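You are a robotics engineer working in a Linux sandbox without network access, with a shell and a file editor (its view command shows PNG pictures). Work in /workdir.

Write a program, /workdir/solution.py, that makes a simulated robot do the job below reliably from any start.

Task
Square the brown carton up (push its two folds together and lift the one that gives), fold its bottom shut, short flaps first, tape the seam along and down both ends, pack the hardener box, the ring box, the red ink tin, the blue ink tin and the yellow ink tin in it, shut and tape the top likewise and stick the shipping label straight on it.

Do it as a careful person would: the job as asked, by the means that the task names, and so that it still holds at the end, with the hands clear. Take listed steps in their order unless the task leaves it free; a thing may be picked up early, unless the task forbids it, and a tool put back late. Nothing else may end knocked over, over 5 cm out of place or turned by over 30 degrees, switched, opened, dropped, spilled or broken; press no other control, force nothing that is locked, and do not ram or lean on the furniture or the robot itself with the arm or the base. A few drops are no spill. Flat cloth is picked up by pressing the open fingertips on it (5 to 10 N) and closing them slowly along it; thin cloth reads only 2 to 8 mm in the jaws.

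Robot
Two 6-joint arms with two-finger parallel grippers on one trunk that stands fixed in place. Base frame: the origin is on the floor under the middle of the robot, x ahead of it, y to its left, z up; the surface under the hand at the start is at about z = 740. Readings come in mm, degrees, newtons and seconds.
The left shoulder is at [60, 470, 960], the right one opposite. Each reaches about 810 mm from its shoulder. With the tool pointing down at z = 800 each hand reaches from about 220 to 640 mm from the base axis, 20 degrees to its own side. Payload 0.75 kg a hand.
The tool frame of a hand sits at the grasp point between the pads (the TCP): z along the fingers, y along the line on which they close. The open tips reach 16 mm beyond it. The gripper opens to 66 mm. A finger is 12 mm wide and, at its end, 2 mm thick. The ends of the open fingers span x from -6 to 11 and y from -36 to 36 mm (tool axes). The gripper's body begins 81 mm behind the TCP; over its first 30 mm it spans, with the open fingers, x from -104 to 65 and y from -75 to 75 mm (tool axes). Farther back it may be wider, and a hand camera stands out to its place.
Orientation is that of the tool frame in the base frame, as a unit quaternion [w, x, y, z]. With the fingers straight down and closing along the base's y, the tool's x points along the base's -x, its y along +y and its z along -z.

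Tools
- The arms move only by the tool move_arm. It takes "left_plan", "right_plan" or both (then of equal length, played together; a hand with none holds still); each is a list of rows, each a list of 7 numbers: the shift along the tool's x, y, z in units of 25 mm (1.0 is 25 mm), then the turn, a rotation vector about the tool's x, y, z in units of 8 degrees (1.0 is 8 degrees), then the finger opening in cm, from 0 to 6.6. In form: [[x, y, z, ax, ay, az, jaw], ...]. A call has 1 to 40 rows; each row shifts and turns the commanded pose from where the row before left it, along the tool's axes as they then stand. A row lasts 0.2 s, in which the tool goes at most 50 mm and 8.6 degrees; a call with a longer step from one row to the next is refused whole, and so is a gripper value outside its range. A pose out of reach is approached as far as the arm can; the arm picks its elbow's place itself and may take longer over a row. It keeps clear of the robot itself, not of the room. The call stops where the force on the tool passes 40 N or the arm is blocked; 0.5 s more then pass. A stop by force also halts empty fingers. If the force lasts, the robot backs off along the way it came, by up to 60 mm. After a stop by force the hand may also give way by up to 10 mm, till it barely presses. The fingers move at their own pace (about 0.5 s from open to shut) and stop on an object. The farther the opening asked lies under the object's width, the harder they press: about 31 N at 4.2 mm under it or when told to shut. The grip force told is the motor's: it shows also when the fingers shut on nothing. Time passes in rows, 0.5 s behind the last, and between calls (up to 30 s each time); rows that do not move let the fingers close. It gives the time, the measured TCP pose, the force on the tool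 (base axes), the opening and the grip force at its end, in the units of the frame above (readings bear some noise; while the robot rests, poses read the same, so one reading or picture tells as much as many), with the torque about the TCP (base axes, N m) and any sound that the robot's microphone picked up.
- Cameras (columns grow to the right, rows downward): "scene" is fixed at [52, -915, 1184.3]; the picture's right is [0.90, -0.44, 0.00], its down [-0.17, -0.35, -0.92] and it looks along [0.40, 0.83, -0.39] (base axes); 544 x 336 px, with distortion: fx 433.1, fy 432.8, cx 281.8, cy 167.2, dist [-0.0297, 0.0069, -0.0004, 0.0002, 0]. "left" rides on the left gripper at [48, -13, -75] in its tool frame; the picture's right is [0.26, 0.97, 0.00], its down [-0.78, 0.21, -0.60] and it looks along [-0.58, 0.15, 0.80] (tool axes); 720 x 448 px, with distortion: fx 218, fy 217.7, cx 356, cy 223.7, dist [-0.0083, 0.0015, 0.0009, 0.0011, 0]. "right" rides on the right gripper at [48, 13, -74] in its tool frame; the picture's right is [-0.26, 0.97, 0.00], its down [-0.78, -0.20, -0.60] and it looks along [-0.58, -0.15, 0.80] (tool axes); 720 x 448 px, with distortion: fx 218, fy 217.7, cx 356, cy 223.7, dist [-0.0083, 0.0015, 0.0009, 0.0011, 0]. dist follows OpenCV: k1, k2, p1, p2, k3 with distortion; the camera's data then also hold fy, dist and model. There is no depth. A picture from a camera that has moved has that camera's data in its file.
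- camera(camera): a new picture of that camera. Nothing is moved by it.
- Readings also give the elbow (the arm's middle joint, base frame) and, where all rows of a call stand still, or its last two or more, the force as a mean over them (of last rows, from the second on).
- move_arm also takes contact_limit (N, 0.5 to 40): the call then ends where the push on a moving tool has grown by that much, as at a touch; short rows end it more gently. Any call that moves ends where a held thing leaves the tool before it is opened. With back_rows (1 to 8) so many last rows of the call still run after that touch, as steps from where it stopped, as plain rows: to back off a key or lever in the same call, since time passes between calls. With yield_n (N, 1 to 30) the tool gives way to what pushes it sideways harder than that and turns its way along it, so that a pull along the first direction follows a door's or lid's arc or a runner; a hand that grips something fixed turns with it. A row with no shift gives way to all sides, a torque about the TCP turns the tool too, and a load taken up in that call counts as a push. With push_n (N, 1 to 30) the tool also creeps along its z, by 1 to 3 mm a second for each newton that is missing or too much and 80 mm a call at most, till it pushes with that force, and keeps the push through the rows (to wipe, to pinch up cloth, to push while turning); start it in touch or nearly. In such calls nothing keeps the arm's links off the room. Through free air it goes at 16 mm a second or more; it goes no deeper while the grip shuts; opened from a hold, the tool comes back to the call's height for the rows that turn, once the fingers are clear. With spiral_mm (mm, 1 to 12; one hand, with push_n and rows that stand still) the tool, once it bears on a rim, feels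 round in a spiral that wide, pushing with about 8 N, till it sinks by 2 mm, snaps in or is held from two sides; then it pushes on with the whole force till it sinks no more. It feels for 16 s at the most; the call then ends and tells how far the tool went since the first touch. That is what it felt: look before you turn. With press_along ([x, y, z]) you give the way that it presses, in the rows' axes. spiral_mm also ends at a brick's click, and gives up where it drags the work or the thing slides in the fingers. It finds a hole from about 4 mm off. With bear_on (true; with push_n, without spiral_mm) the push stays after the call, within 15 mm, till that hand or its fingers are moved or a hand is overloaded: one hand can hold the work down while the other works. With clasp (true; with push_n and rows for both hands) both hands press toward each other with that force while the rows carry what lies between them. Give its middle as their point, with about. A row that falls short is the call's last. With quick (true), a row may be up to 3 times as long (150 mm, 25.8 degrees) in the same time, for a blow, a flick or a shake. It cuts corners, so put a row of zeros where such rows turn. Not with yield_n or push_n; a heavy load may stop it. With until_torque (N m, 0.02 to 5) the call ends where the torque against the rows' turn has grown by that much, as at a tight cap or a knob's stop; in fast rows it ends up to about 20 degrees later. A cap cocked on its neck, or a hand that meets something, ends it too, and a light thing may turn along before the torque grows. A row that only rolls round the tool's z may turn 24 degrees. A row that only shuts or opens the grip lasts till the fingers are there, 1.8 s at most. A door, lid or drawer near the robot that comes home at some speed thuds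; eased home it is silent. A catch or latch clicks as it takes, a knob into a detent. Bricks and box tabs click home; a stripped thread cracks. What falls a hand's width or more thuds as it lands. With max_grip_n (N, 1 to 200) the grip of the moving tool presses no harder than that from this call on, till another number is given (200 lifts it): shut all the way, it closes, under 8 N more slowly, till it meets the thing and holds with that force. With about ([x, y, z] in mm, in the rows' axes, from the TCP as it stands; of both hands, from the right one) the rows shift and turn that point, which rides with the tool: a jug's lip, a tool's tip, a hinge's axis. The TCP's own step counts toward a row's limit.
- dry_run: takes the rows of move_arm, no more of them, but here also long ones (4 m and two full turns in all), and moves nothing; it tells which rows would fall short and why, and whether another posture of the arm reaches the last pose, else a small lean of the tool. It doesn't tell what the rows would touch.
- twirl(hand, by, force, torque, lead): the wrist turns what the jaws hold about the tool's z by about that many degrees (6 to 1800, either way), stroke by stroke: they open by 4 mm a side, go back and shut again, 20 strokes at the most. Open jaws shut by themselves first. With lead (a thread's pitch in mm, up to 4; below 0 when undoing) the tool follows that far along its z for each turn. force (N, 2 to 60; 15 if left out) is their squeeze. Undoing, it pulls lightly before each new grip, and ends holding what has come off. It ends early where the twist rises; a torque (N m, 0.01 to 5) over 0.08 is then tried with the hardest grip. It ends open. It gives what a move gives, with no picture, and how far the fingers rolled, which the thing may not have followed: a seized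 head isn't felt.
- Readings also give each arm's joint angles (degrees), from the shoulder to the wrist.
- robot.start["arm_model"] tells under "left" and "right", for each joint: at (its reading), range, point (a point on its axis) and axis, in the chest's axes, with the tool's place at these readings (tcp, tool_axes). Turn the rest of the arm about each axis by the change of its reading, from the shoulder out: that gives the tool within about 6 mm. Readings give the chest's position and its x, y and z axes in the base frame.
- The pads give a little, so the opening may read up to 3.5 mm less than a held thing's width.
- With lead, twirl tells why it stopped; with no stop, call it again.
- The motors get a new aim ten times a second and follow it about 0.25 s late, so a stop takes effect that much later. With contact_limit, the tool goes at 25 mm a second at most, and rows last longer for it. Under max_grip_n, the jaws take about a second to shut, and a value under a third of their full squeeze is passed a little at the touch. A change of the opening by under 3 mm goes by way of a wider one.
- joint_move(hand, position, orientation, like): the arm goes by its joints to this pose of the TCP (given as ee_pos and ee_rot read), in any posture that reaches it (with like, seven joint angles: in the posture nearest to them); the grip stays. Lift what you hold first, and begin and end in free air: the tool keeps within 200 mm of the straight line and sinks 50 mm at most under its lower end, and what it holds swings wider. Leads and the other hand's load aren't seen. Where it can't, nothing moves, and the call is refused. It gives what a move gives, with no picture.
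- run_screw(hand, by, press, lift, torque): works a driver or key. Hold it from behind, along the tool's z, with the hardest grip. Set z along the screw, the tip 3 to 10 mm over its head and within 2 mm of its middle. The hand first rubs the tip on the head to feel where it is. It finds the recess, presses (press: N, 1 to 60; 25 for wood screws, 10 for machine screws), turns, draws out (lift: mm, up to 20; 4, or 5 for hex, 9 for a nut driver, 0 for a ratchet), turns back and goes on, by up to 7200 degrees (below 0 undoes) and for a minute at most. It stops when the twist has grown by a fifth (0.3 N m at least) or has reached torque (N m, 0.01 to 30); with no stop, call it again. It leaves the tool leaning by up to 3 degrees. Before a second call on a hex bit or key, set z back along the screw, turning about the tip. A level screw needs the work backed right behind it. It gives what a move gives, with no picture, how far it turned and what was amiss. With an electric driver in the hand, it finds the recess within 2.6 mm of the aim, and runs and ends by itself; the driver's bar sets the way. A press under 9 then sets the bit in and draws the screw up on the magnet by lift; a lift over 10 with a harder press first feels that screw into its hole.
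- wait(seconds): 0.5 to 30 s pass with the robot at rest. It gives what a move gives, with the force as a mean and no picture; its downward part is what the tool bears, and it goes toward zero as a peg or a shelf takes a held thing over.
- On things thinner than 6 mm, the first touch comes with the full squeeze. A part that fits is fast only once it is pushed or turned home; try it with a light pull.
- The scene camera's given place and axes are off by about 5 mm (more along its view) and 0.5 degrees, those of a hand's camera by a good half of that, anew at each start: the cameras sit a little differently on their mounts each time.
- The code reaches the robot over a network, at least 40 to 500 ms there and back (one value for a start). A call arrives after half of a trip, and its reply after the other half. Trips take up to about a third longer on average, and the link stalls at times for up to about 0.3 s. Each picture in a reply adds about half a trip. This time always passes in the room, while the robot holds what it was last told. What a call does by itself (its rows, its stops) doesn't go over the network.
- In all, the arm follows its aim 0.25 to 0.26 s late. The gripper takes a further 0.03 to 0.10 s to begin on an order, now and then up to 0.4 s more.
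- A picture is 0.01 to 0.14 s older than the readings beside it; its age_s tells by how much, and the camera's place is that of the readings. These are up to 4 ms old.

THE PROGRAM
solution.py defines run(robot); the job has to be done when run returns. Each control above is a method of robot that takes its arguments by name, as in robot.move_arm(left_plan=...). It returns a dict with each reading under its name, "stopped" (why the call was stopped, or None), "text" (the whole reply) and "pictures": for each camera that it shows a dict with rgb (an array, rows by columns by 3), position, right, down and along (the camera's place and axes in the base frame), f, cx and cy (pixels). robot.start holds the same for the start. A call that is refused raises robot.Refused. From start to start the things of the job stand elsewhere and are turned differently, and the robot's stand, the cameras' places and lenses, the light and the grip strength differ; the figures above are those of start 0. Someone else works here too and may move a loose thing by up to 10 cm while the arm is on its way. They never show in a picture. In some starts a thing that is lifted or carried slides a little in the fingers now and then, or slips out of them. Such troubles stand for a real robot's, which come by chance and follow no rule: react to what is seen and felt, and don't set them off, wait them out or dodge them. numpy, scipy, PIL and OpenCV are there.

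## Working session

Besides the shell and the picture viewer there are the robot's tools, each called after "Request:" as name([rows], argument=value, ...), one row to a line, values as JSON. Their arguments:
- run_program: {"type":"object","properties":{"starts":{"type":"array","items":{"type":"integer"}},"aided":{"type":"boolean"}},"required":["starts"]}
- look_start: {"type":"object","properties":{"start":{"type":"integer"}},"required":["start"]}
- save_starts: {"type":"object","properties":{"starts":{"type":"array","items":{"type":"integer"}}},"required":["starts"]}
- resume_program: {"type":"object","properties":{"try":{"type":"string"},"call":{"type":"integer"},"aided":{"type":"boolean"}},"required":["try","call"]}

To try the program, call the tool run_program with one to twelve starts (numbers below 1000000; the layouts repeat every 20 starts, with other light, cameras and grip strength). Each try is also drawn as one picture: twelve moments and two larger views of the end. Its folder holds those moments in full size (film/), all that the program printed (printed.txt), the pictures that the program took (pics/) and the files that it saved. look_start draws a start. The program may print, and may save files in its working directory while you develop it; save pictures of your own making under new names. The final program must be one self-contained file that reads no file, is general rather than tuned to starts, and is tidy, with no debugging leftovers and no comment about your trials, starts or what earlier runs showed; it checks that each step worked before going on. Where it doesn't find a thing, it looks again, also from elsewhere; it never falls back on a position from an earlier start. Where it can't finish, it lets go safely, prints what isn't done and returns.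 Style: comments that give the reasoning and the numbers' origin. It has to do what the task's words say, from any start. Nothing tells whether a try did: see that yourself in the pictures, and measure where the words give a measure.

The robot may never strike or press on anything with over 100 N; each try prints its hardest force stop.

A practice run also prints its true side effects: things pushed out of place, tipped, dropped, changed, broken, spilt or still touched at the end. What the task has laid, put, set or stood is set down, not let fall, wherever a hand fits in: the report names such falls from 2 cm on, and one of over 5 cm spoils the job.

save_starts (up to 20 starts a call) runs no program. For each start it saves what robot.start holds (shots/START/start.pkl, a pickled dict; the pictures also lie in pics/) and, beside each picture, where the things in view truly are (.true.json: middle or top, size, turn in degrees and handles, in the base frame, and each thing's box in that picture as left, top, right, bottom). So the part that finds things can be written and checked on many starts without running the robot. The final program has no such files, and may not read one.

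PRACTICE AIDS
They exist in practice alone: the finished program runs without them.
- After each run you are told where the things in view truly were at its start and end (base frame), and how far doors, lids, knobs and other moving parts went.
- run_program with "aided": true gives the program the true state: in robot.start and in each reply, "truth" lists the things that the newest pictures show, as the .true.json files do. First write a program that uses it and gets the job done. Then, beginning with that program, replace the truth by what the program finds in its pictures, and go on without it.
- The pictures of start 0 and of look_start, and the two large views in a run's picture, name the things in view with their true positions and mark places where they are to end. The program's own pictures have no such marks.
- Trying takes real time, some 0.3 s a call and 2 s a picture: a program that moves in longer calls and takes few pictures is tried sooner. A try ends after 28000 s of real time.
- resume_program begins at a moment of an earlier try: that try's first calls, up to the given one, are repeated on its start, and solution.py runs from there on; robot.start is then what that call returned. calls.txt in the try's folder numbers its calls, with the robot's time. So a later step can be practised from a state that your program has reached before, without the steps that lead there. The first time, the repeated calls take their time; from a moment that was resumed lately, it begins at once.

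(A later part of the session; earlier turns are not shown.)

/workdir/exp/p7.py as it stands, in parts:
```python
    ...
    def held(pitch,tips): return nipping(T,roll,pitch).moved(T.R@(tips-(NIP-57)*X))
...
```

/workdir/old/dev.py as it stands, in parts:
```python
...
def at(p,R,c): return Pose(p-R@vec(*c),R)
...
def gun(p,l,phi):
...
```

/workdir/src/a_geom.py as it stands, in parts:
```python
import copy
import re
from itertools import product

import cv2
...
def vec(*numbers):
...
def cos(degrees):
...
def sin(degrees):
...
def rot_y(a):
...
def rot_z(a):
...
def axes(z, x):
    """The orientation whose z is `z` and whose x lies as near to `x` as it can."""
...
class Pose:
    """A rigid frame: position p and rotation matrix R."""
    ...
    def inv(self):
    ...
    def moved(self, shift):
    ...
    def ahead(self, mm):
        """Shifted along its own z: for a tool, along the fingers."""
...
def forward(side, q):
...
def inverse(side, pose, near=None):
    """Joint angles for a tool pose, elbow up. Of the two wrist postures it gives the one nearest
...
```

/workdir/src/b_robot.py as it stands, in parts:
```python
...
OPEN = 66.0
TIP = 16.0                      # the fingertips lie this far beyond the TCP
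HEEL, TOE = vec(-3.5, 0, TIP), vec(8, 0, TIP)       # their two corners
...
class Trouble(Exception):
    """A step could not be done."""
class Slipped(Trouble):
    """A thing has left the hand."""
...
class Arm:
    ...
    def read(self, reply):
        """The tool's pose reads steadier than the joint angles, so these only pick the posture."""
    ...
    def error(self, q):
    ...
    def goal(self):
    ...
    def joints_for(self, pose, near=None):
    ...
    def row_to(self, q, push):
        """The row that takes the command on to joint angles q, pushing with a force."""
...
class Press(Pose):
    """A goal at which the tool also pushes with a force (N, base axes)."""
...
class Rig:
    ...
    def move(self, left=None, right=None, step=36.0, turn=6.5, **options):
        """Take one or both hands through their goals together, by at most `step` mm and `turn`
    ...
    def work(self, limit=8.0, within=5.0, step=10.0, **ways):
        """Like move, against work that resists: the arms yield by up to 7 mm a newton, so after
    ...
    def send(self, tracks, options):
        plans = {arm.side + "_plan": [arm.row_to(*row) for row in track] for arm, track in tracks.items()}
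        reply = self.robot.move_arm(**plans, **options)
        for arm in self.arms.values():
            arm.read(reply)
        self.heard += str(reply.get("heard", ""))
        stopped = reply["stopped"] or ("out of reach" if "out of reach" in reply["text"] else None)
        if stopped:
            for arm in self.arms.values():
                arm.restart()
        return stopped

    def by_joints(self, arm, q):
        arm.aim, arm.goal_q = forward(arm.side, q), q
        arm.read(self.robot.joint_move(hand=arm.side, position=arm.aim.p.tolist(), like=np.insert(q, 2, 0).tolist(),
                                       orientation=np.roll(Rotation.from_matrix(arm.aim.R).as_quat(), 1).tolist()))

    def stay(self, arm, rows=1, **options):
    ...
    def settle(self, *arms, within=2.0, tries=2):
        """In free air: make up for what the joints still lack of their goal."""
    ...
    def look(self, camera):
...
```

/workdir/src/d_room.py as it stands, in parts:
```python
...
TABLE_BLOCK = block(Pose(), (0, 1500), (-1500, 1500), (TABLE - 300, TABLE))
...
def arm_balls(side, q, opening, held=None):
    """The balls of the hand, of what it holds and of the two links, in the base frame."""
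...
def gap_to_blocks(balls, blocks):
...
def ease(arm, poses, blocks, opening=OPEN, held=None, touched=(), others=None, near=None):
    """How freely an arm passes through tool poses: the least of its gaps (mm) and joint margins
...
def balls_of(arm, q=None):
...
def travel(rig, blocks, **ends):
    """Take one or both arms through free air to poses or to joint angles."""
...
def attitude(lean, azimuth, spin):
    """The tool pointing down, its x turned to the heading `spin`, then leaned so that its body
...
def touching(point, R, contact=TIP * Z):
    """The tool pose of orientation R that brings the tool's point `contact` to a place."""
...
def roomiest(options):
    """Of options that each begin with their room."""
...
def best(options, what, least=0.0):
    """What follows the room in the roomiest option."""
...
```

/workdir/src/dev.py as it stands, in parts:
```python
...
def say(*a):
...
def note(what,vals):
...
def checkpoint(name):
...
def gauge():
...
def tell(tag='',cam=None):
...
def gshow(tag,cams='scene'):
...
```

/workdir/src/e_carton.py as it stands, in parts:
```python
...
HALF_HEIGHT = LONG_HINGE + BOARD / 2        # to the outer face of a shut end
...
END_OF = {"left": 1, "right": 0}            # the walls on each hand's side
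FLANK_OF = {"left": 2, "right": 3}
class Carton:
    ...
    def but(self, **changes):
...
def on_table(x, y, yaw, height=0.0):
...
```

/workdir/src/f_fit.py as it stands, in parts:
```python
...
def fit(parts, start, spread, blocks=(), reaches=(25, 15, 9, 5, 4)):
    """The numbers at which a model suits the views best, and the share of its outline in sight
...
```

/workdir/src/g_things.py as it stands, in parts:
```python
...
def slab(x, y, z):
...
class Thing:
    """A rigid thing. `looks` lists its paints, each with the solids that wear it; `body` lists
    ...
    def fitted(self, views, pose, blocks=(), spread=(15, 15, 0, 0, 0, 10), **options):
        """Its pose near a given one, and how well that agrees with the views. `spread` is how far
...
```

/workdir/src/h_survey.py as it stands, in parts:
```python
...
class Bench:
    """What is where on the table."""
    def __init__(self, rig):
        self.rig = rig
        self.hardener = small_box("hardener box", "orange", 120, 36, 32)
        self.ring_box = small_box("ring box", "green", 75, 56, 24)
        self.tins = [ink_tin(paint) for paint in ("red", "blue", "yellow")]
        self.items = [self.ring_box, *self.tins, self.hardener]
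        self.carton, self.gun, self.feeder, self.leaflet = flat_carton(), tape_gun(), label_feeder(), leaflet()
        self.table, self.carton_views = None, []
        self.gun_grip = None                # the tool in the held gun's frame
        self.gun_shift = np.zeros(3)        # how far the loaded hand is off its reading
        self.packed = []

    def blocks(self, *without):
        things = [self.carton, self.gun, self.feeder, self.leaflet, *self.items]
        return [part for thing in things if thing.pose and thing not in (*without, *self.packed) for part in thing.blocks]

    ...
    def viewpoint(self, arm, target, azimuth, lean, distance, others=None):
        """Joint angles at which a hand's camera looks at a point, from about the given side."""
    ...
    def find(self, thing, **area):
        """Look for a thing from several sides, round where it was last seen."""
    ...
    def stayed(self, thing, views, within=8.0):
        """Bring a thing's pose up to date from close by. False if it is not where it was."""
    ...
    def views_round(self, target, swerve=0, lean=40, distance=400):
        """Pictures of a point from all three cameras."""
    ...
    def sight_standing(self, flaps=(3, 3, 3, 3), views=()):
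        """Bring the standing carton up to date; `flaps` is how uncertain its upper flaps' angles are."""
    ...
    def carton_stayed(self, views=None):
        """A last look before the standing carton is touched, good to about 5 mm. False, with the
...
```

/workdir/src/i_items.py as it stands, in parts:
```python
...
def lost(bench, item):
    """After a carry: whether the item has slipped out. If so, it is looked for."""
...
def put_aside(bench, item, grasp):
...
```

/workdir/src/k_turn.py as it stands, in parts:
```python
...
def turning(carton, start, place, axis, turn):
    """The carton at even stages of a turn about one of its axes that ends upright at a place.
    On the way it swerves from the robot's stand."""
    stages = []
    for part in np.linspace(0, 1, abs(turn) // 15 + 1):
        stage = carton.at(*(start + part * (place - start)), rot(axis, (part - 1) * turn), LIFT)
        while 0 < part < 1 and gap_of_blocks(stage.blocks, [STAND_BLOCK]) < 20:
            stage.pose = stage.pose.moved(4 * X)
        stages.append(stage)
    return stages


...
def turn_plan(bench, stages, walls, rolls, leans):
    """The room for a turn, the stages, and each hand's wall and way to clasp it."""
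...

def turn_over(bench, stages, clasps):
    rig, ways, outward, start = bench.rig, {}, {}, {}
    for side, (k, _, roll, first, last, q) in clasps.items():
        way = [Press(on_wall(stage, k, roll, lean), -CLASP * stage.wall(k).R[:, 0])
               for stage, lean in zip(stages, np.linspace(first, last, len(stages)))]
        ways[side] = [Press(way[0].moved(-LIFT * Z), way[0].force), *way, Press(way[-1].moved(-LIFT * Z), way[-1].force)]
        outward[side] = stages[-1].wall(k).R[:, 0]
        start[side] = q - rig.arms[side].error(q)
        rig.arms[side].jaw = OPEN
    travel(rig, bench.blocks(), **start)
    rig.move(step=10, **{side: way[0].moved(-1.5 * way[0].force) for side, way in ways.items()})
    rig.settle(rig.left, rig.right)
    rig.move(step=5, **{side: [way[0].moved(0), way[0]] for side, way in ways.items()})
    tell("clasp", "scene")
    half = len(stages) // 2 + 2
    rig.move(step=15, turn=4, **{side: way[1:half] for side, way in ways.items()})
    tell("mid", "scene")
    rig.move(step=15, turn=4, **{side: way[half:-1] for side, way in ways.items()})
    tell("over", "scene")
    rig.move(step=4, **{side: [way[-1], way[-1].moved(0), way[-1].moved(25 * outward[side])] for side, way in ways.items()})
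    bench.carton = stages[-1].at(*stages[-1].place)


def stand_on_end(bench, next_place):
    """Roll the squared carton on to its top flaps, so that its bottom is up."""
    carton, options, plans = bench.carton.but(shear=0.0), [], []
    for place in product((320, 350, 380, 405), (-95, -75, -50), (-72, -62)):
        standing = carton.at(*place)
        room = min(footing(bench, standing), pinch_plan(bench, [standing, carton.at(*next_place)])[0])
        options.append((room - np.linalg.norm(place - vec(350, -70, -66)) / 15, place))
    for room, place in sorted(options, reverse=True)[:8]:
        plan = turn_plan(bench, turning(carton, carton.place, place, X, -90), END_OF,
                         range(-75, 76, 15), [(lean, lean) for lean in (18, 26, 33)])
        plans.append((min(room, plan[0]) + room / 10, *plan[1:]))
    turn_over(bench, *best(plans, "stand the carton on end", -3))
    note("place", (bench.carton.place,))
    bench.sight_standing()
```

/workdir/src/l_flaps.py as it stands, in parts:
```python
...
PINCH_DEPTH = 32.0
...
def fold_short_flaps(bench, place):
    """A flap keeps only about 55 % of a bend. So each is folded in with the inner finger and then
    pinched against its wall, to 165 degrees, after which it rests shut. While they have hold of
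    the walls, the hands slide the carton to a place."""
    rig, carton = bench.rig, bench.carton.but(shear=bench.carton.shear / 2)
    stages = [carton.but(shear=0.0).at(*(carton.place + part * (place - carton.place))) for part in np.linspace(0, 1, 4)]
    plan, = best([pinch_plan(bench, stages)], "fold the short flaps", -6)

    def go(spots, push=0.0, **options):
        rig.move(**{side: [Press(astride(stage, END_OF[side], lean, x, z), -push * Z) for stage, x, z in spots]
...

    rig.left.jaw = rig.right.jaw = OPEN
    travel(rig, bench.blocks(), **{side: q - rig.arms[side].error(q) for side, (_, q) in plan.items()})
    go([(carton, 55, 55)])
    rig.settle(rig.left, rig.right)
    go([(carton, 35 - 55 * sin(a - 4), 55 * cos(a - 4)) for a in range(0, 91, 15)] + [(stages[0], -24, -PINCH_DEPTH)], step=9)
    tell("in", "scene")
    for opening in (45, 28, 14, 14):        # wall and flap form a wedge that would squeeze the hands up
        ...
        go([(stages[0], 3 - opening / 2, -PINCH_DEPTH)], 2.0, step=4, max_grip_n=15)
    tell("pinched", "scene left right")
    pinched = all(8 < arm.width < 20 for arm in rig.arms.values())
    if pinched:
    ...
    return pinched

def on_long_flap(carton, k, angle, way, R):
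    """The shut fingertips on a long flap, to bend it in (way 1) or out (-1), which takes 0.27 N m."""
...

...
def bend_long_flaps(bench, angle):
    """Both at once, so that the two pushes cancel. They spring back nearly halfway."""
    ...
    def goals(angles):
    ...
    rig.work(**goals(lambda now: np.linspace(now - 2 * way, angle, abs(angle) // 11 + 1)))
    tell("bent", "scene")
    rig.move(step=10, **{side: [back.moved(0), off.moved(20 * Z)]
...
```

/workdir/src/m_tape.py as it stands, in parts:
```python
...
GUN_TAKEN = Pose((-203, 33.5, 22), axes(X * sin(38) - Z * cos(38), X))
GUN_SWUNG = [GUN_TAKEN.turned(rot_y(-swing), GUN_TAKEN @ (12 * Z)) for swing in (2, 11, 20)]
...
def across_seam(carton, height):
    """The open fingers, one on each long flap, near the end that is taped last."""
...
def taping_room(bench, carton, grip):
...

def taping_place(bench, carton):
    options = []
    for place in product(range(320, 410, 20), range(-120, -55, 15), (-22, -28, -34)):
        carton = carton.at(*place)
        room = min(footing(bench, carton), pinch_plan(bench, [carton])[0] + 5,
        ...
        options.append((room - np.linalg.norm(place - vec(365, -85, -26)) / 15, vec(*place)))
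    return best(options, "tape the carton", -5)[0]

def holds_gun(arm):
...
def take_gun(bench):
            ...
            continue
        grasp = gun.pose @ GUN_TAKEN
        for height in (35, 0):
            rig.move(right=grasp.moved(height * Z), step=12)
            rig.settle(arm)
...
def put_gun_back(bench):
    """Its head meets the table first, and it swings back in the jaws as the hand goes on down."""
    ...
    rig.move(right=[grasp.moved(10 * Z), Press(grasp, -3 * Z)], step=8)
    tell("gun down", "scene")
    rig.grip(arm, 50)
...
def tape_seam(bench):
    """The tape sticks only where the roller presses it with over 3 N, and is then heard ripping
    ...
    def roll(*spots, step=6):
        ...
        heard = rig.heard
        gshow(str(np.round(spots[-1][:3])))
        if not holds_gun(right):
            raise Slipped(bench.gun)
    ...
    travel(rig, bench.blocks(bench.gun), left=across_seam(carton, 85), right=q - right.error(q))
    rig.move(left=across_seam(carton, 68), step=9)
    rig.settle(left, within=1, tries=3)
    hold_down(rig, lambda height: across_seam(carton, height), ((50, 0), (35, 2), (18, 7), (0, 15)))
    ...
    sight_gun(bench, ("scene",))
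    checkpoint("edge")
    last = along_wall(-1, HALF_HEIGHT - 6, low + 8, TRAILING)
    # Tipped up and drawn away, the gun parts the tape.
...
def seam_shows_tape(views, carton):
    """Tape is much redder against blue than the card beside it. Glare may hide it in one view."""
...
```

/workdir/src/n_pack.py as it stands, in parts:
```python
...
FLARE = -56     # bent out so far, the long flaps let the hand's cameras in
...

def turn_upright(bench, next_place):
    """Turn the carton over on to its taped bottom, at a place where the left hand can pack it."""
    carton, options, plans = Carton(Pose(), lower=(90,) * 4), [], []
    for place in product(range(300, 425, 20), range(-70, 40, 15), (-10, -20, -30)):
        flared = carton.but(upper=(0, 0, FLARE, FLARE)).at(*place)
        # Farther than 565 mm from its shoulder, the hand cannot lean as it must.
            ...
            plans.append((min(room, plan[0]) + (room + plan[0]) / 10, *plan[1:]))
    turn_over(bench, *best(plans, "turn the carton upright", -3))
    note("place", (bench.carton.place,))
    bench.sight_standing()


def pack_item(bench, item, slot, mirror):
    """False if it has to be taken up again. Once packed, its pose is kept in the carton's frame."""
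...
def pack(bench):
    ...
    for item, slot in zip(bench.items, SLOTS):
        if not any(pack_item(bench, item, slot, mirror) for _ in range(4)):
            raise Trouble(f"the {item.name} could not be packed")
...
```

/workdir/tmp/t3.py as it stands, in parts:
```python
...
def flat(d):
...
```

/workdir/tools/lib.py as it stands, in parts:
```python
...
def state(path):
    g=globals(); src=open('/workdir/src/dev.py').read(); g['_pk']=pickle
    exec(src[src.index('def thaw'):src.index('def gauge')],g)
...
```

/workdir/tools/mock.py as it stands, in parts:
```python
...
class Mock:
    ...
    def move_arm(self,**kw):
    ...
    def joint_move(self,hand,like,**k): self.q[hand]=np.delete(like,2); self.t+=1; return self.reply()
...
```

View /workdir/tmp/m.png

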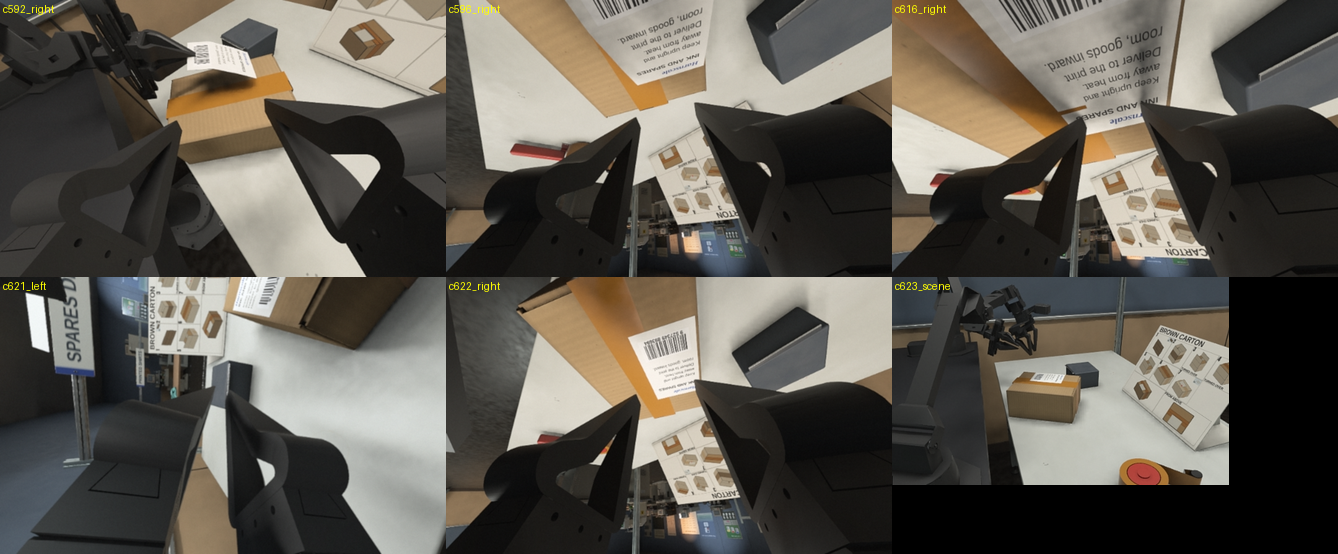

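View /workdir/tmp/m2.png

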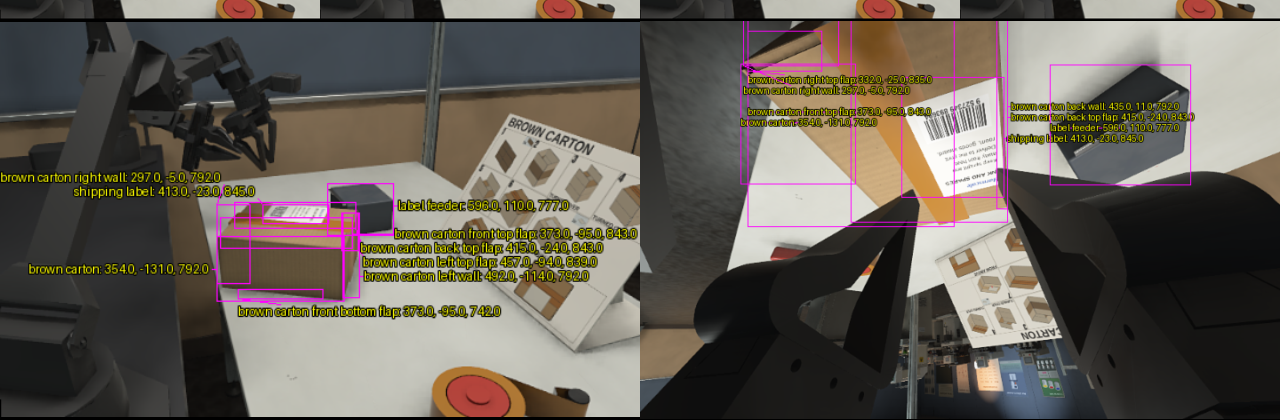

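```bash
cd /workdir && cat > src/o_label.py <<'E'


# ----------------------------------------------------------------------------------------------
# The label. Its frame sits in its middle, x pointing away from the end by which it is held.
# ----------------------------------------------------------------------------------------------

LABEL = slab((-57, 57), (-38, 38), (0, 0))
NIP = vec(-44, 0, 0)                # where the fingertips take it
FREE = 101.0                        # its length beyond them
# Its slope at the fingertips as it is peeled, as its far end lands and as it is let go. The
# lower finger is a wedge of 24 degrees, which must stay off the carton.
PEELING, LANDING, LYING = 30.0, 12.0, 20.0


def label_on_feeder(feeder):
    return feeder.pose @ Pose(75 * Z, rot_z(90))


def label_spot(carton):
    """As the leaflet shows it: lengthwise, between the seam and a long edge."""
    return carton.pose @ Pose((0, 41, HALF_HEIGHT))


def nip_at(label, slope, shift=0.0):
    """A frame on the label between the fingertips."""
    return label @ Pose(NIP + shift, rot_y(slope))


def hanging(droop=20.5):
    """Points along the held label from the nip on. Its weight bends it like a beam."""
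    slopes = droop * (1 - (1 - np.arange(0.1, 1, 0.2)) ** 3)
    steps = np.column_stack([cos(slopes), 0 * slopes, -sin(slopes)]) * FREE / 5
    return np.vstack([np.zeros(3), np.cumsum(steps, axis=0)])


def peeling(feeder):
    """The nip on its way to the label, on it, and once it is peeled off at a steady slope."""
    label, drawn = label_on_feeder(feeder), 160 * vec(1 - cos(PEELING), 0, sin(PEELING))
    return [nip_at(label, PEELING, shift) for shift in (-45 * X, 0, drawn, drawn + 60 * Z)]


def laying(carton, lowest):
    """The nip high over the carton, just over it, as the label's far end lands, and on down."""
    spot, landed = label_spot(carton), FREE * X - rot_y(LANDING) @ hanging()[-1]
    return [nip_at(spot, PEELING, 110 * Z), nip_at(spot, LANDING, landed + 16 * Z), nip_at(spot, LANDING, landed),
            nip_at(spot, LANDING + 3, vec(5.5, 0, 32)), nip_at(spot, LYING, vec(lowest ** 2 / 200, 0, lowest))]


def label_plan(bench, carton):
    """The room to take the label to a carton, the tool in the nip's frame, how low it can go
    there, and the first joint angles. The hand may come in askew, as long as its pads lie flat."""
    options, blocks = [], [*bench.blocks(bench.carton, bench.feeder), bench.feeder.blocks[0]]
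    for roll, swerve in product((1, -1), (0, -20, 20, -40, -60)):
        grip, lowest = touching(np.zeros(3), rot_z(swerve) @ axes(X, roll * Y), (HEEL + TOE) / 2), 14 + swerve ** 2 / 300
        poses = [nip @ grip for nip in [*peeling(bench.feeder), *laying(carton, lowest)]]
        room, q = ease(bench.rig.left, poses, blocks, 0)
        room = min(room + 8, ease(bench.rig.left, poses[:2], carton.blocks, 26, near=q)[0])
        options.append((min(room, 15) - abs(swerve) / 8, grip, lowest, q))
    return roomiest(options)


def dab(spot, x, height, R):
    return spot @ touching(vec(x, 0, height), R, HEEL)


def sight_label(rig, grip):
    """The tool in the nip's frame as the other cameras show it, or None if the hand is empty."""
    views = [rig.look("right"), rig.look("scene")]

    def seen(numbers):
        return Pose((*numbers[:2], 0), rot_z(numbers[2])) @ grip

    def parts(numbers):
        line, nip = hanging(numbers[3]), rig.left.pose @ seen(numbers).inv()
        return [(views, "light", [nip @ [p + y * Y for p in line[k:k + 2] for y in (-38, 38)] for k in range(5)])]

    numbers, agreement = fit(parts, [0, 0, 0, 20.5], [3, 5, 4, 2], reaches=(15, 9, 5, 3))
    note("label in hand", (agreement, numbers[:3], numbers[3]))
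    return seen(numbers) if agreement > 0.25 else None


def peel_label(bench, grip, q):
    """False if the feeder was no longer in its place."""
    rig, arm, feeder = bench.rig, bench.rig.left, bench.feeder
    rig.grip(arm, 26)
    watch = bench.viewpoint(rig.right, label_on_feeder(feeder).p, -110, 50, 400, balls_of(arm, q))
    travel(rig, bench.blocks(), left=q - arm.error(q), right=watch)
    if not bench.stayed(feeder, [rig.look(camera) for camera in rig.mounts]):
        return False
    _, on, off, up = (nip @ grip for nip in peeling(feeder))
    rig.settle(arm)
    rig.move(left=on, step=8)
    rig.settle(arm, within=1)
    rig.grip(arm, 0, max_grip_n=15)
    rig.stay(arm, 3)
    rig.move(left=off, step=4)
    rig.move(left=up, step=15)
    return True


def lay_label(bench, grip, lowest):
    """The left hand lands the label's far end, the right one pins it and presses it on from there.
    False if the left hand turns out to be empty."""
    rig, left, right = bench.rig, bench.rig.left, bench.rig.right
    rig.grip(right, 44)
    rig.move(left=laying(bench.carton, lowest)[0] @ grip, step=15)
    left.held = np.column_stack([grip.inv() @ hanging()[[2, 4]], (40, 40)])
    bench.carton_stayed()
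    spot, nips, options = label_spot(bench.carton), laying(bench.carton, lowest), []
    others = np.vstack([arm_balls("left", inverse("left", nip @ grip, left.q), 0) for nip in nips[::4]])
    for lean, spin in product((5, 15, 25), (180, 200, 220, 0)):
        R = attitude(lean, spin, spin)
        room, q = ease(right, [dab(spot, 70, 130, R), dab(spot, 52, 0, R)], bench.blocks(bench.carton), 44, others=others)
        options.append((min(room, 15) - lean / 10 - spin % 180 / 10, R, q))
    R, q = best(options, "press the label on", -6)
    travel(rig, bench.blocks(), left=left.joints_for(nips[0] @ grip, left.q), right=q - right.error(q))
    rig.move(left=nips[1] @ grip, step=10)
    left.held, grip = None, sight_label(rig, grip)
    if grip is None:
        return False
    rig.move(left=nips[1] @ grip, step=4)
    rig.settle(left, within=1)
    rig.move(left=[nip @ grip for nip in nips[2:]], step=3)
    rig.move(right=dab(spot, 40, 15, R), step=15)
    rig.settle(right)
    rig.move(right=[dab(spot, 40, 2, R), Press(dab(spot, 40, 0, R), -6 * Z)], step=4)
    # The lower finger is drawn backward off the glue.
    left.jaw, let_go, back = 10, left.goal.moved(4 * Z), -spot.R[:, 0]
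    rig.move(left=[let_go] * 3)
    rig.move(left=let_go.moved(30 * back), step=3)
    rig.move(left=let_go.moved(70 * back + 130 * Y + 80 * Z), step=20)
    rig.move(right=[goal for x in np.linspace(50, -50, 9) for goal in
                    (dab(spot, x + 6, 14, R), dab(spot, x, 6, R), *[Press(dab(spot, x, 0, R), -6 * Z)] * 2, dab(spot, x, 3, R))], step=8)
    rig.move(right=dab(spot, -20, 130, R), step=20)
    return True


def stick_label(bench):
    rig = bench.rig
    for _ in range(4):
        if label_plan(bench, bench.carton)[0] < -3:
            move_carton(bench, taping_place(bench, bench.carton))
        grip, lowest, q = best([label_plan(bench, bench.carton)], "take the label", -8)
        if peel_label(bench, grip, q) and lay_label(bench, grip, lowest):
            break
    else:
        raise Trouble("the label could not be peeled off")
    spot = label_spot(bench.carton)
    rig.left.jaw = rig.right.jaw = OPEN
    pose, agreement = Thing("label", [("light", [LABEL])], [], (0, 180)).fitted(bench.views_round(spot.p, lean=30), spot)
    note("label", (agreement, (spot.inv() @ pose).p, (spot.inv() @ pose).yaw))
    if agreement < 0.4 or abs((spot.inv() @ pose).yaw) > 5:
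        raise Trouble("the label does not lie straight on the carton")
E
python3 - <<'E'
s=open('/workdir/src/k_turn.py').read()
s=s.replace("np.linspace(0, 1, abs(turn) // 15 + 1)","np.linspace(0, 1, max(abs(turn) // 15, 4) + 1)")
s=s.replace('''def turn_over(bench, stages, clasps):
    rig,''','''def turn_over(bench, stages, clasps):
    """False if the carton was no longer in its place."""
    rig,''')
s=s.replace('''    travel(rig, bench.blocks(), **start)
''','''    travel(rig, bench.blocks(), **start)
    if not bench.carton_stayed():
        return False
''')
s=s.replace('''    tell("clasp", "scene")
    half = len(stages) // 2 + 2
    rig.move(step=15, turn=4, **{side: way[1:half] for side, way in ways.items()})
    tell("mid", "scene")
    rig.move(step=15, turn=4, **{side: way[half:-1] for side, way in ways.items()})
    tell("over", "scene")
''','''    tell("clasp")
    rig.move(step=15, turn=4, **{side: way[1:-1] for side, way in ways.items()})
    tell("over")
''')
s=s.replace('''    bench.carton = stages[-1].at(*stages[-1].place)
''','''    bench.carton = stages[-1].at(*stages[-1].place)
    note("place", (bench.carton.place,))
    bench.sight_standing()
    return True


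def move_carton(bench, place):
    """Carry the standing carton to a place."""
    for _ in range(3):
        stages = turning(bench.carton, bench.carton.place, place, Z, 0)
        plans = [turn_plan(bench, stages, walls, range(-60, 61, 15), [(20, 20), (33, 33)]) for walls in (FLANK_OF, END_OF)]
        if turn_over(bench, *best(plans, "move the carton", -3)):
            return
''')
s=s.replace('''def stand_on_end(bench, next_place):
    """Roll the squared carton on to its top flaps, so that its bottom is up."""
    carton, options, plans = bench.carton.but(shear=0.0), [], []
''','''def stand_on_end(bench):
    """Roll the squared carton on to its top flaps, so that its bottom is up."""
    carton, options, plans = bench.carton.but(shear=0.0), [], []
    next_place = taping_place(bench, carton)
''')
s=s.replace('''    turn_over(bench, *best(plans, "stand the carton on end", -3))
    note("place", (bench.carton.place,))
    bench.sight_standing()
''','''    if not turn_over(bench, *best(plans, "stand the carton on end", -3)):
        stand_on_end(bench)
''')
open('/workdir/src/k_turn.py','w').write(s)

s=open('/workdir/src/n_pack.py').read()
s=s.replace("def turn_upright(bench, next_place):","def turn_upright(bench):").replace('''lower=(90,) * 4), [], []
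''','''lower=(90,) * 4), [], []
    next_place = taping_place(bench, carton)
''')
s=s.replace('''    turn_over(bench, *best(plans, "turn the carton upright", -3))
    note("place", (bench.carton.place,))
    bench.sight_standing()
''','''    if not turn_over(bench, *best(plans, "turn the carton upright", -3)):
        turn_upright(bench)


def flare(bench):
    for _ in range(3):
        if max(bench.carton.upper[2:]) > -16:
            bend_long_flaps(bench, FLARE)
''')
s=s.replace("        if not any(pack_item(","        if item in bench.packed:\n            continue\n        if not any(pack_item(")
open('/workdir/src/n_pack.py','w').write(s)

s=open('/workdir/src/l_flaps.py').read()
s=s.replace('''the walls, the hands slide the carton to a place."""''','''the walls, the hands slide the carton to a place. Gives whether both pinches were felt."""''')
s=s.replace('''    go([(carton, 55, 55)])
''','''    if not bench.carton_stayed():
        return False
    go([(carton, 55, 55)])
''')
s=s.replace('tell("in", "scene")','tell("in")').replace('tell("pinched", "scene left right")','tell("pinched")')
i,j=s.index("    pinched = all("),s.index("def on_long_flap")
s=s[:i]+'''    pinched = all(8 < arm.width < 22 for arm in rig.arms.values())
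    go([(stage, -3, 2 - PINCH_DEPTH) for stage in stages[1:]], 2.0, step=8, turn=3)
    tell("carried")
    rig.left.jaw = rig.right.jaw = OPEN
    go([(stages[-1], -20, 4 - PINCH_DEPTH), (stages[-1], -20, 35)], step=7, max_grip_n=200)
    bench.carton = stages[-1].but(upper=[90, 90, *carton.upper[2:]])
    bench.sight_standing((15, 15, 5, 5))
    return pinched


'''+s[j:]
s=s.replace('''    rig.settle(rig.left, rig.right)
    rig.work(**goals(''','''    if not bench.carton_stayed():
        return
    rig.settle(rig.left, rig.right)
    rig.work(**goals(''').replace('tell("bent", "scene")','tell("bent")')
s+='''    bench.sight_standing((1, 1, 15, 15))
'''
open('/workdir/src/l_flaps.py','w').write(s)

s=open('/workdir/src/m_tape.py').read()
s=s.replace('''def taping_place(bench, carton):
    options = []
''','''def taping_place(bench, carton):
    """Once its bottom is shut, the carton is also to be labelled there."""
    options = []
''')
s=s.replace('''    return best(options, "tape the carton", -5)[0]''','''    if carton.lower[0]:
        options = [(min(room, label_plan(bench, carton.but(upper=[90] * 4).at(*place))[0]) + room / 20, place)
                   for room, place in options if room > -5]
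    return best(options, "tape the carton", -5)[0]''')
s=s.replace('''    rig.move(left=across_seam(carton, 68), step=9)
''','''    if not bench.carton_stayed():
        return False
    rig.move(left=across_seam(carton, 68), step=9)
''')
s=s.replace('''        gshow(str(np.round(spots[-1][:3])))
''','''        tell(str(np.round(spots[-1][:3])))
''').replace('''    checkpoint("edge")
''','').replace('tell("gun down", "scene")','tell("gun down")')
s=s.replace('''    grasp = gun.pose @ GUN_TAKEN
    travel(rig, bench.blocks(gun), right=grasp.moved(115 * Z))
''','''    gun.pose = bench.gun_home
    grasp = gun.pose @ GUN_TAKEN
    travel(rig, bench.blocks(gun), right=grasp.moved(115 * Z))
    if not holds_gun(arm):
        raise Slipped(gun)
''')
s=s.replace('''        grasp = gun.pose @ GUN_TAKEN
        for height''','''        bench.gun_home = bench.gun_home or gun.pose
        grasp = gun.pose @ GUN_TAKEN
        for height''')
open('/workdir/src/m_tape.py','w').write(s)
s=open('/workdir/src/h_survey.py').read()
s=s.replace("        self.gun_grip = None  ","        self.gun_home = None                # where the gun lay\n        self.gun_grip = None  ")
open('/workdir/src/h_survey.py','w').write(s)

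s=open('/workdir/src/b_robot.py').read()
s=s.replace('''        plans = {arm.side + "_plan": [arm.row_to(*row) for row in track] for arm, track in tracks.items()}
        reply = self.robot.move_arm(**plans, **options)
''','''        before = {arm: (arm.aim, arm.goal_q, arm.push) for arm in tracks}
        plans = {arm.side + "_plan": [arm.row_to(*row) for row in track] for arm, track in tracks.items()}
        try:
            reply = self.robot.move_arm(**plans, **options)
        except self.robot.Refused as refusal:
            for arm in tracks:
                arm.aim, arm.goal_q, arm.push = before[arm]
            raise Trouble(f"a move was refused ({refusal})")
''')
s=s.replace('''        arm.aim, arm.goal_q = forward(arm.side, q), q
        arm.read(self.robot.joint_move(hand=arm.side, position=arm.aim.p.tolist(), like=np.insert(q, 2, 0).tolist(),
                                       orientation=np.roll(Rotation.from_matrix(arm.aim.R).as_quat(), 1).tolist()))
''','''        aim = forward(arm.side, q)
        try:
            arm.read(self.robot.joint_move(hand=arm.side, position=aim.p.tolist(), like=np.insert(q, 2, 0).tolist(),
                                           orientation=np.roll(Rotation.from_matrix(aim.R).as_quat(), 1).tolist()))
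        except self.robot.Refused as refusal:
            raise Trouble(f"a move was refused ({refusal})")
        arm.aim, arm.goal_q = aim, q
''')
open('/workdir/src/b_robot.py','w').write(s)
E
cat > src/p_job.py <<'E'


# ----------------------------------------------------------------------------------------------
# The job
# ----------------------------------------------------------------------------------------------

def shut_short_flaps(bench):
    """If the second pinch feels wrong too, the long flaps will show whether the short ones are in."""
    for _ in range(3):
        if fold_short_flaps(bench, taping_place(bench, bench.carton)) and min(bench.carton.upper[:2]) > 70:
            return


def shut_long_flaps(bench):
    """From 36 degrees on, the open fingers can span both flaps and hold them down."""
    for _ in range(3):
        if min(bench.carton.upper[2:]) > 37:
            return
        bend_long_flaps(bench, 89)
    if min(bench.carton.upper[2:]) < 34:
        raise Trouble("the long flaps do not shut")


def tape_end(bench):
    for _ in range(3):
        if taping_room(bench, bench.carton, GUN_SWUNG[1])[0] < -2:
            move_carton(bench, taping_place(bench, bench.carton))
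        shut_long_flaps(bench)
        take_gun(bench)
        down_both_ends = tape_seam(bench)
        put_gun_back(bench)
        carton = bench.sight_standing((1, 1, 15, 15))
        if down_both_ends and min(carton.upper[2:]) > 84 and seam_shows_tape(bench.carton_views, carton):
            return
    raise Trouble("the tape does not hold the seam")


def let_go(bench):
    """After trouble: ease off, draw both hands up, and set down what they still hold."""
    rig = bench.rig
    for arm in rig.arms.values():
        arm.bias = np.zeros(6)
        if arm.held is None:
            arm.jaw = min(arm.width + 20, OPEN)
        with suppress(Trouble):
            rig.move(**{arm.side: arm.pose}, step=8)
            for _ in range(4):
                if gap_to_blocks(balls_of(arm), [TABLE_BLOCK, *bench.blocks(bench.gun, bench.in_hand)]) < 25:
                    rig.move(**{arm.side: arm.goal.ahead(-12).moved(30 * Z)}, step=10)
    with suppress(Trouble):
        if bench.in_hand and not lost(bench, bench.in_hand):
            put_aside(bench, bench.in_hand, bench.item_grasp)
    with suppress(Trouble):
        if rig.right.load and not holds_gun(rig.right):
            rig.right.load, rig.right.held, rig.right.touch_point = 0.0, None, TIP * Z
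            bench.gun.pose = on_table(*rig.right.pose.p[:2], 0)
            bench.find(bench.gun)
            take_gun(bench)
        if rig.right.load:
            put_gun_back(bench)


STEPS = [("finding the things", Bench.survey), ("making room", clear_space), ("squaring the carton up", square_up),
         ("turning its bottom up", stand_on_end), ("folding the bottom's short flaps", shut_short_flaps),
         ("folding its long flaps", shut_long_flaps), ("taping the bottom", tape_end),
         ("turning the carton upright", turn_upright), ("opening it wide", flare), ("packing the five items", pack),
         ("folding the top's short flaps", shut_short_flaps), ("folding its long flaps", shut_long_flaps),
         ("taping the top", tape_end), ("sticking the label on", stick_label)]


def done(bench, step):
    """Each step goes on from where things stand, so after trouble it can be tried again."""
    for _ in range(3):
        try:
            step(bench)
            return True
        except Trouble as trouble:
            print(f"Trouble: {trouble}.")
            trace()
            let_go(bench)
    return False


def run(robot):
    bench = Bench(Rig(robot))
    for k, (_, step) in enumerate(STEPS):
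        if not done(bench, step):
            print("Not done: " + ", ".join(name for name, _ in STEPS[k:]) + ".")
            return
    print("The carton is packed, taped at bottom and top, and labelled.")
E
python3 - <<'E'
s=open('/workdir/src/a_geom.py').read()
s=s.replace("import re\n","import re\nfrom contextlib import suppress\n",1)
open('/workdir/src/a_geom.py','w').write(s)
s=open('/workdir/src/h_survey.py').read()
s=s.replace("        self.packed = []\n","        self.in_hand = self.item_grasp = None       # the item in the left hand, and the tool in its frame\n        self.packed = []\n")
s=s.replace("(*without, *self.packed)","(*without, *self.packed, self.in_hand)")
open('/workdir/src/h_survey.py','w').write(s)
s=open('/workdir/src/dev.py').read()
s+='''def trace():
    import traceback; tb=traceback.format_exc(); say('TROUBLE line ',' '.join(re.findall(r'in (\\w+)\\n',tb)),tb.strip().split('\\n')[-1])
NAMES='survey clear square stood short long taped upright flared packed short2 long2 taped2 label'.split()
def steps(bench,first='survey',last='label'):
    for k in range(NAMES.index(first),NAMES.index(last)+1):
        if not done(bench,STEPS[k][1]): print('NOT DONE',NAMES[k]); return
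        if k==0: gauge()
        checkpoint(NAMES[k])
    print('done')
'''
open('/workdir/src/dev.py','w').write(s)
E
cat src/i_items.py | sed -n 55,140p
```

```text
                   start.moved(shift).ahead(-60)], step=8)
    item.pose, arm.jaw = item.pose.moved(shift), OPEN


def pick(bench, item, leans):
    """Lift an item off the table. Gives the tool's pose in the item's frame, which is turned,
    as the item's symmetry allows, so that the jaws close along its y."""
    rig, arm = bench.rig, bench.rig.left
    for _ in range(7):
        room, grasp, q = roomiest(grasps(bench, item, leans))
        note(f"take {item.name}", (room,))
        if room < -1:
            slide_out(bench, item)
            continue
        arm.jaw = OPEN
        travel(rig, bench.blocks(), left=q)
        if not bench.stayed(item, [rig.look("left")]):
            continue
        rig.move(left=(item.pose @ grasp).moved(32 * Z), step=20)
        rig.settle(arm)
        rig.move(left=item.pose @ grasp, step=10)
        rig.settle(arm)
        if np.linalg.norm(arm.pose.p - (item.pose @ grasp).p) < 6:
            rig.grip(arm, 0, max_grip_n=20)
        if holds(arm, item):
            # The jaws centre the item between them; the other two ways it stays where it stood.
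            grasp = grasp @ Pose(((item.pose @ grasp).inv() @ arm.pose).p * (1, 0, 1))
            rig.move(left=arm.goal.moved(65 * Z), step=15)
            if holds(arm, item):
                arm.held, spin = item_balls(item, grasp), Pose(R=rot_z(grasp.yaw))
                item.pose = item.pose @ spin
                return spin.inv() @ grasp
        rig.grip(arm, OPEN)
        rig.move(left=q)
    raise Trouble(f"the {item.name} could not be picked up")


def sight_held(arm, item, grasp, view):
    """The grasp as the hand's camera shows it: the item may have slid or swung between the pads."""
    def seen(numbers):
        return (Pose(numbers[:3] + PAD, rot_y(numbers[3])) @ Pose(-PAD) @ grasp.inv()).inv()

    paint, solids = item.looks[0]
    numbers, agreement = fit(lambda numbers: [([view], paint, [view.tool @ seen(numbers).inv() @ solid for solid in solids])],
                             np.zeros(4), [6, 1, 5, 5], reaches=(12, 8, 5, 3, 2))
    note("held", (agreement, numbers[:3], numbers[3]))
    grasp = seen(numbers) if agreement > 0.4 else grasp
    item.pose, arm.held = view.tool @ grasp.inv(), item_balls(item, grasp)
    return grasp


def set_down(rig, item, pose, grasp, rise, sideways=np.zeros(3)):
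    """Lower a held item from right above a pose, or from a little to its side, let go and draw
    the fingers up. False, with the item still in hand, if something is in the way."""
    arm, down = rig.left, pose @ grasp
    rig.move(left=down.moved(sideways + 52 * Z), step=15)
    rig.settle(arm, within=1.2)
    rig.move(left=[down.moved(sideways + 8 * Z), down.moved(7 * Z)], step=7)
    if arm.force[2] > 5 and arm.pose.p[2] > arm.goal.p[2] + 6:
        rig.move(left=down.moved(rise * Z), step=15)
        return False
    rig.move(left=Press(down, -Z), step=4)
    item.pose, arm.held = pose, None
    rig.grip(arm, item.size[1] + RELEASE)
    rig.move(left=arm.pose.moved(30 * Z), step=8)
    rig.move(left=down.moved(rise * Z), step=25)
    return True


def lost(bench, item):
    """After a carry: whether the item has slipped out. If so, it is looked for."""
    arm = bench.rig.left
    if holds(arm, item):
        return False
    arm.held, item.pose = None, on_table(*arm.pose.p[:2], 0)
    bench.rig.grip(arm, OPEN)
    bench.rig.move(left=arm.pose.moved(30 * Z))
    bench.find(item)
    return True


def free_spot(bench, item, grasp):
    """A place out of the way, in easy reach, with room for the fingers all round the item.
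    Gives the item's pose there and the joint angles above it."""
    arm, blocks, spots, options = bench.rig.left, bench.blocks(item), [], []
    for x, y, turn in product(range(220, 600, 15), range(ASIDE + 20, 500, 15), (0, 50, -50)):
```

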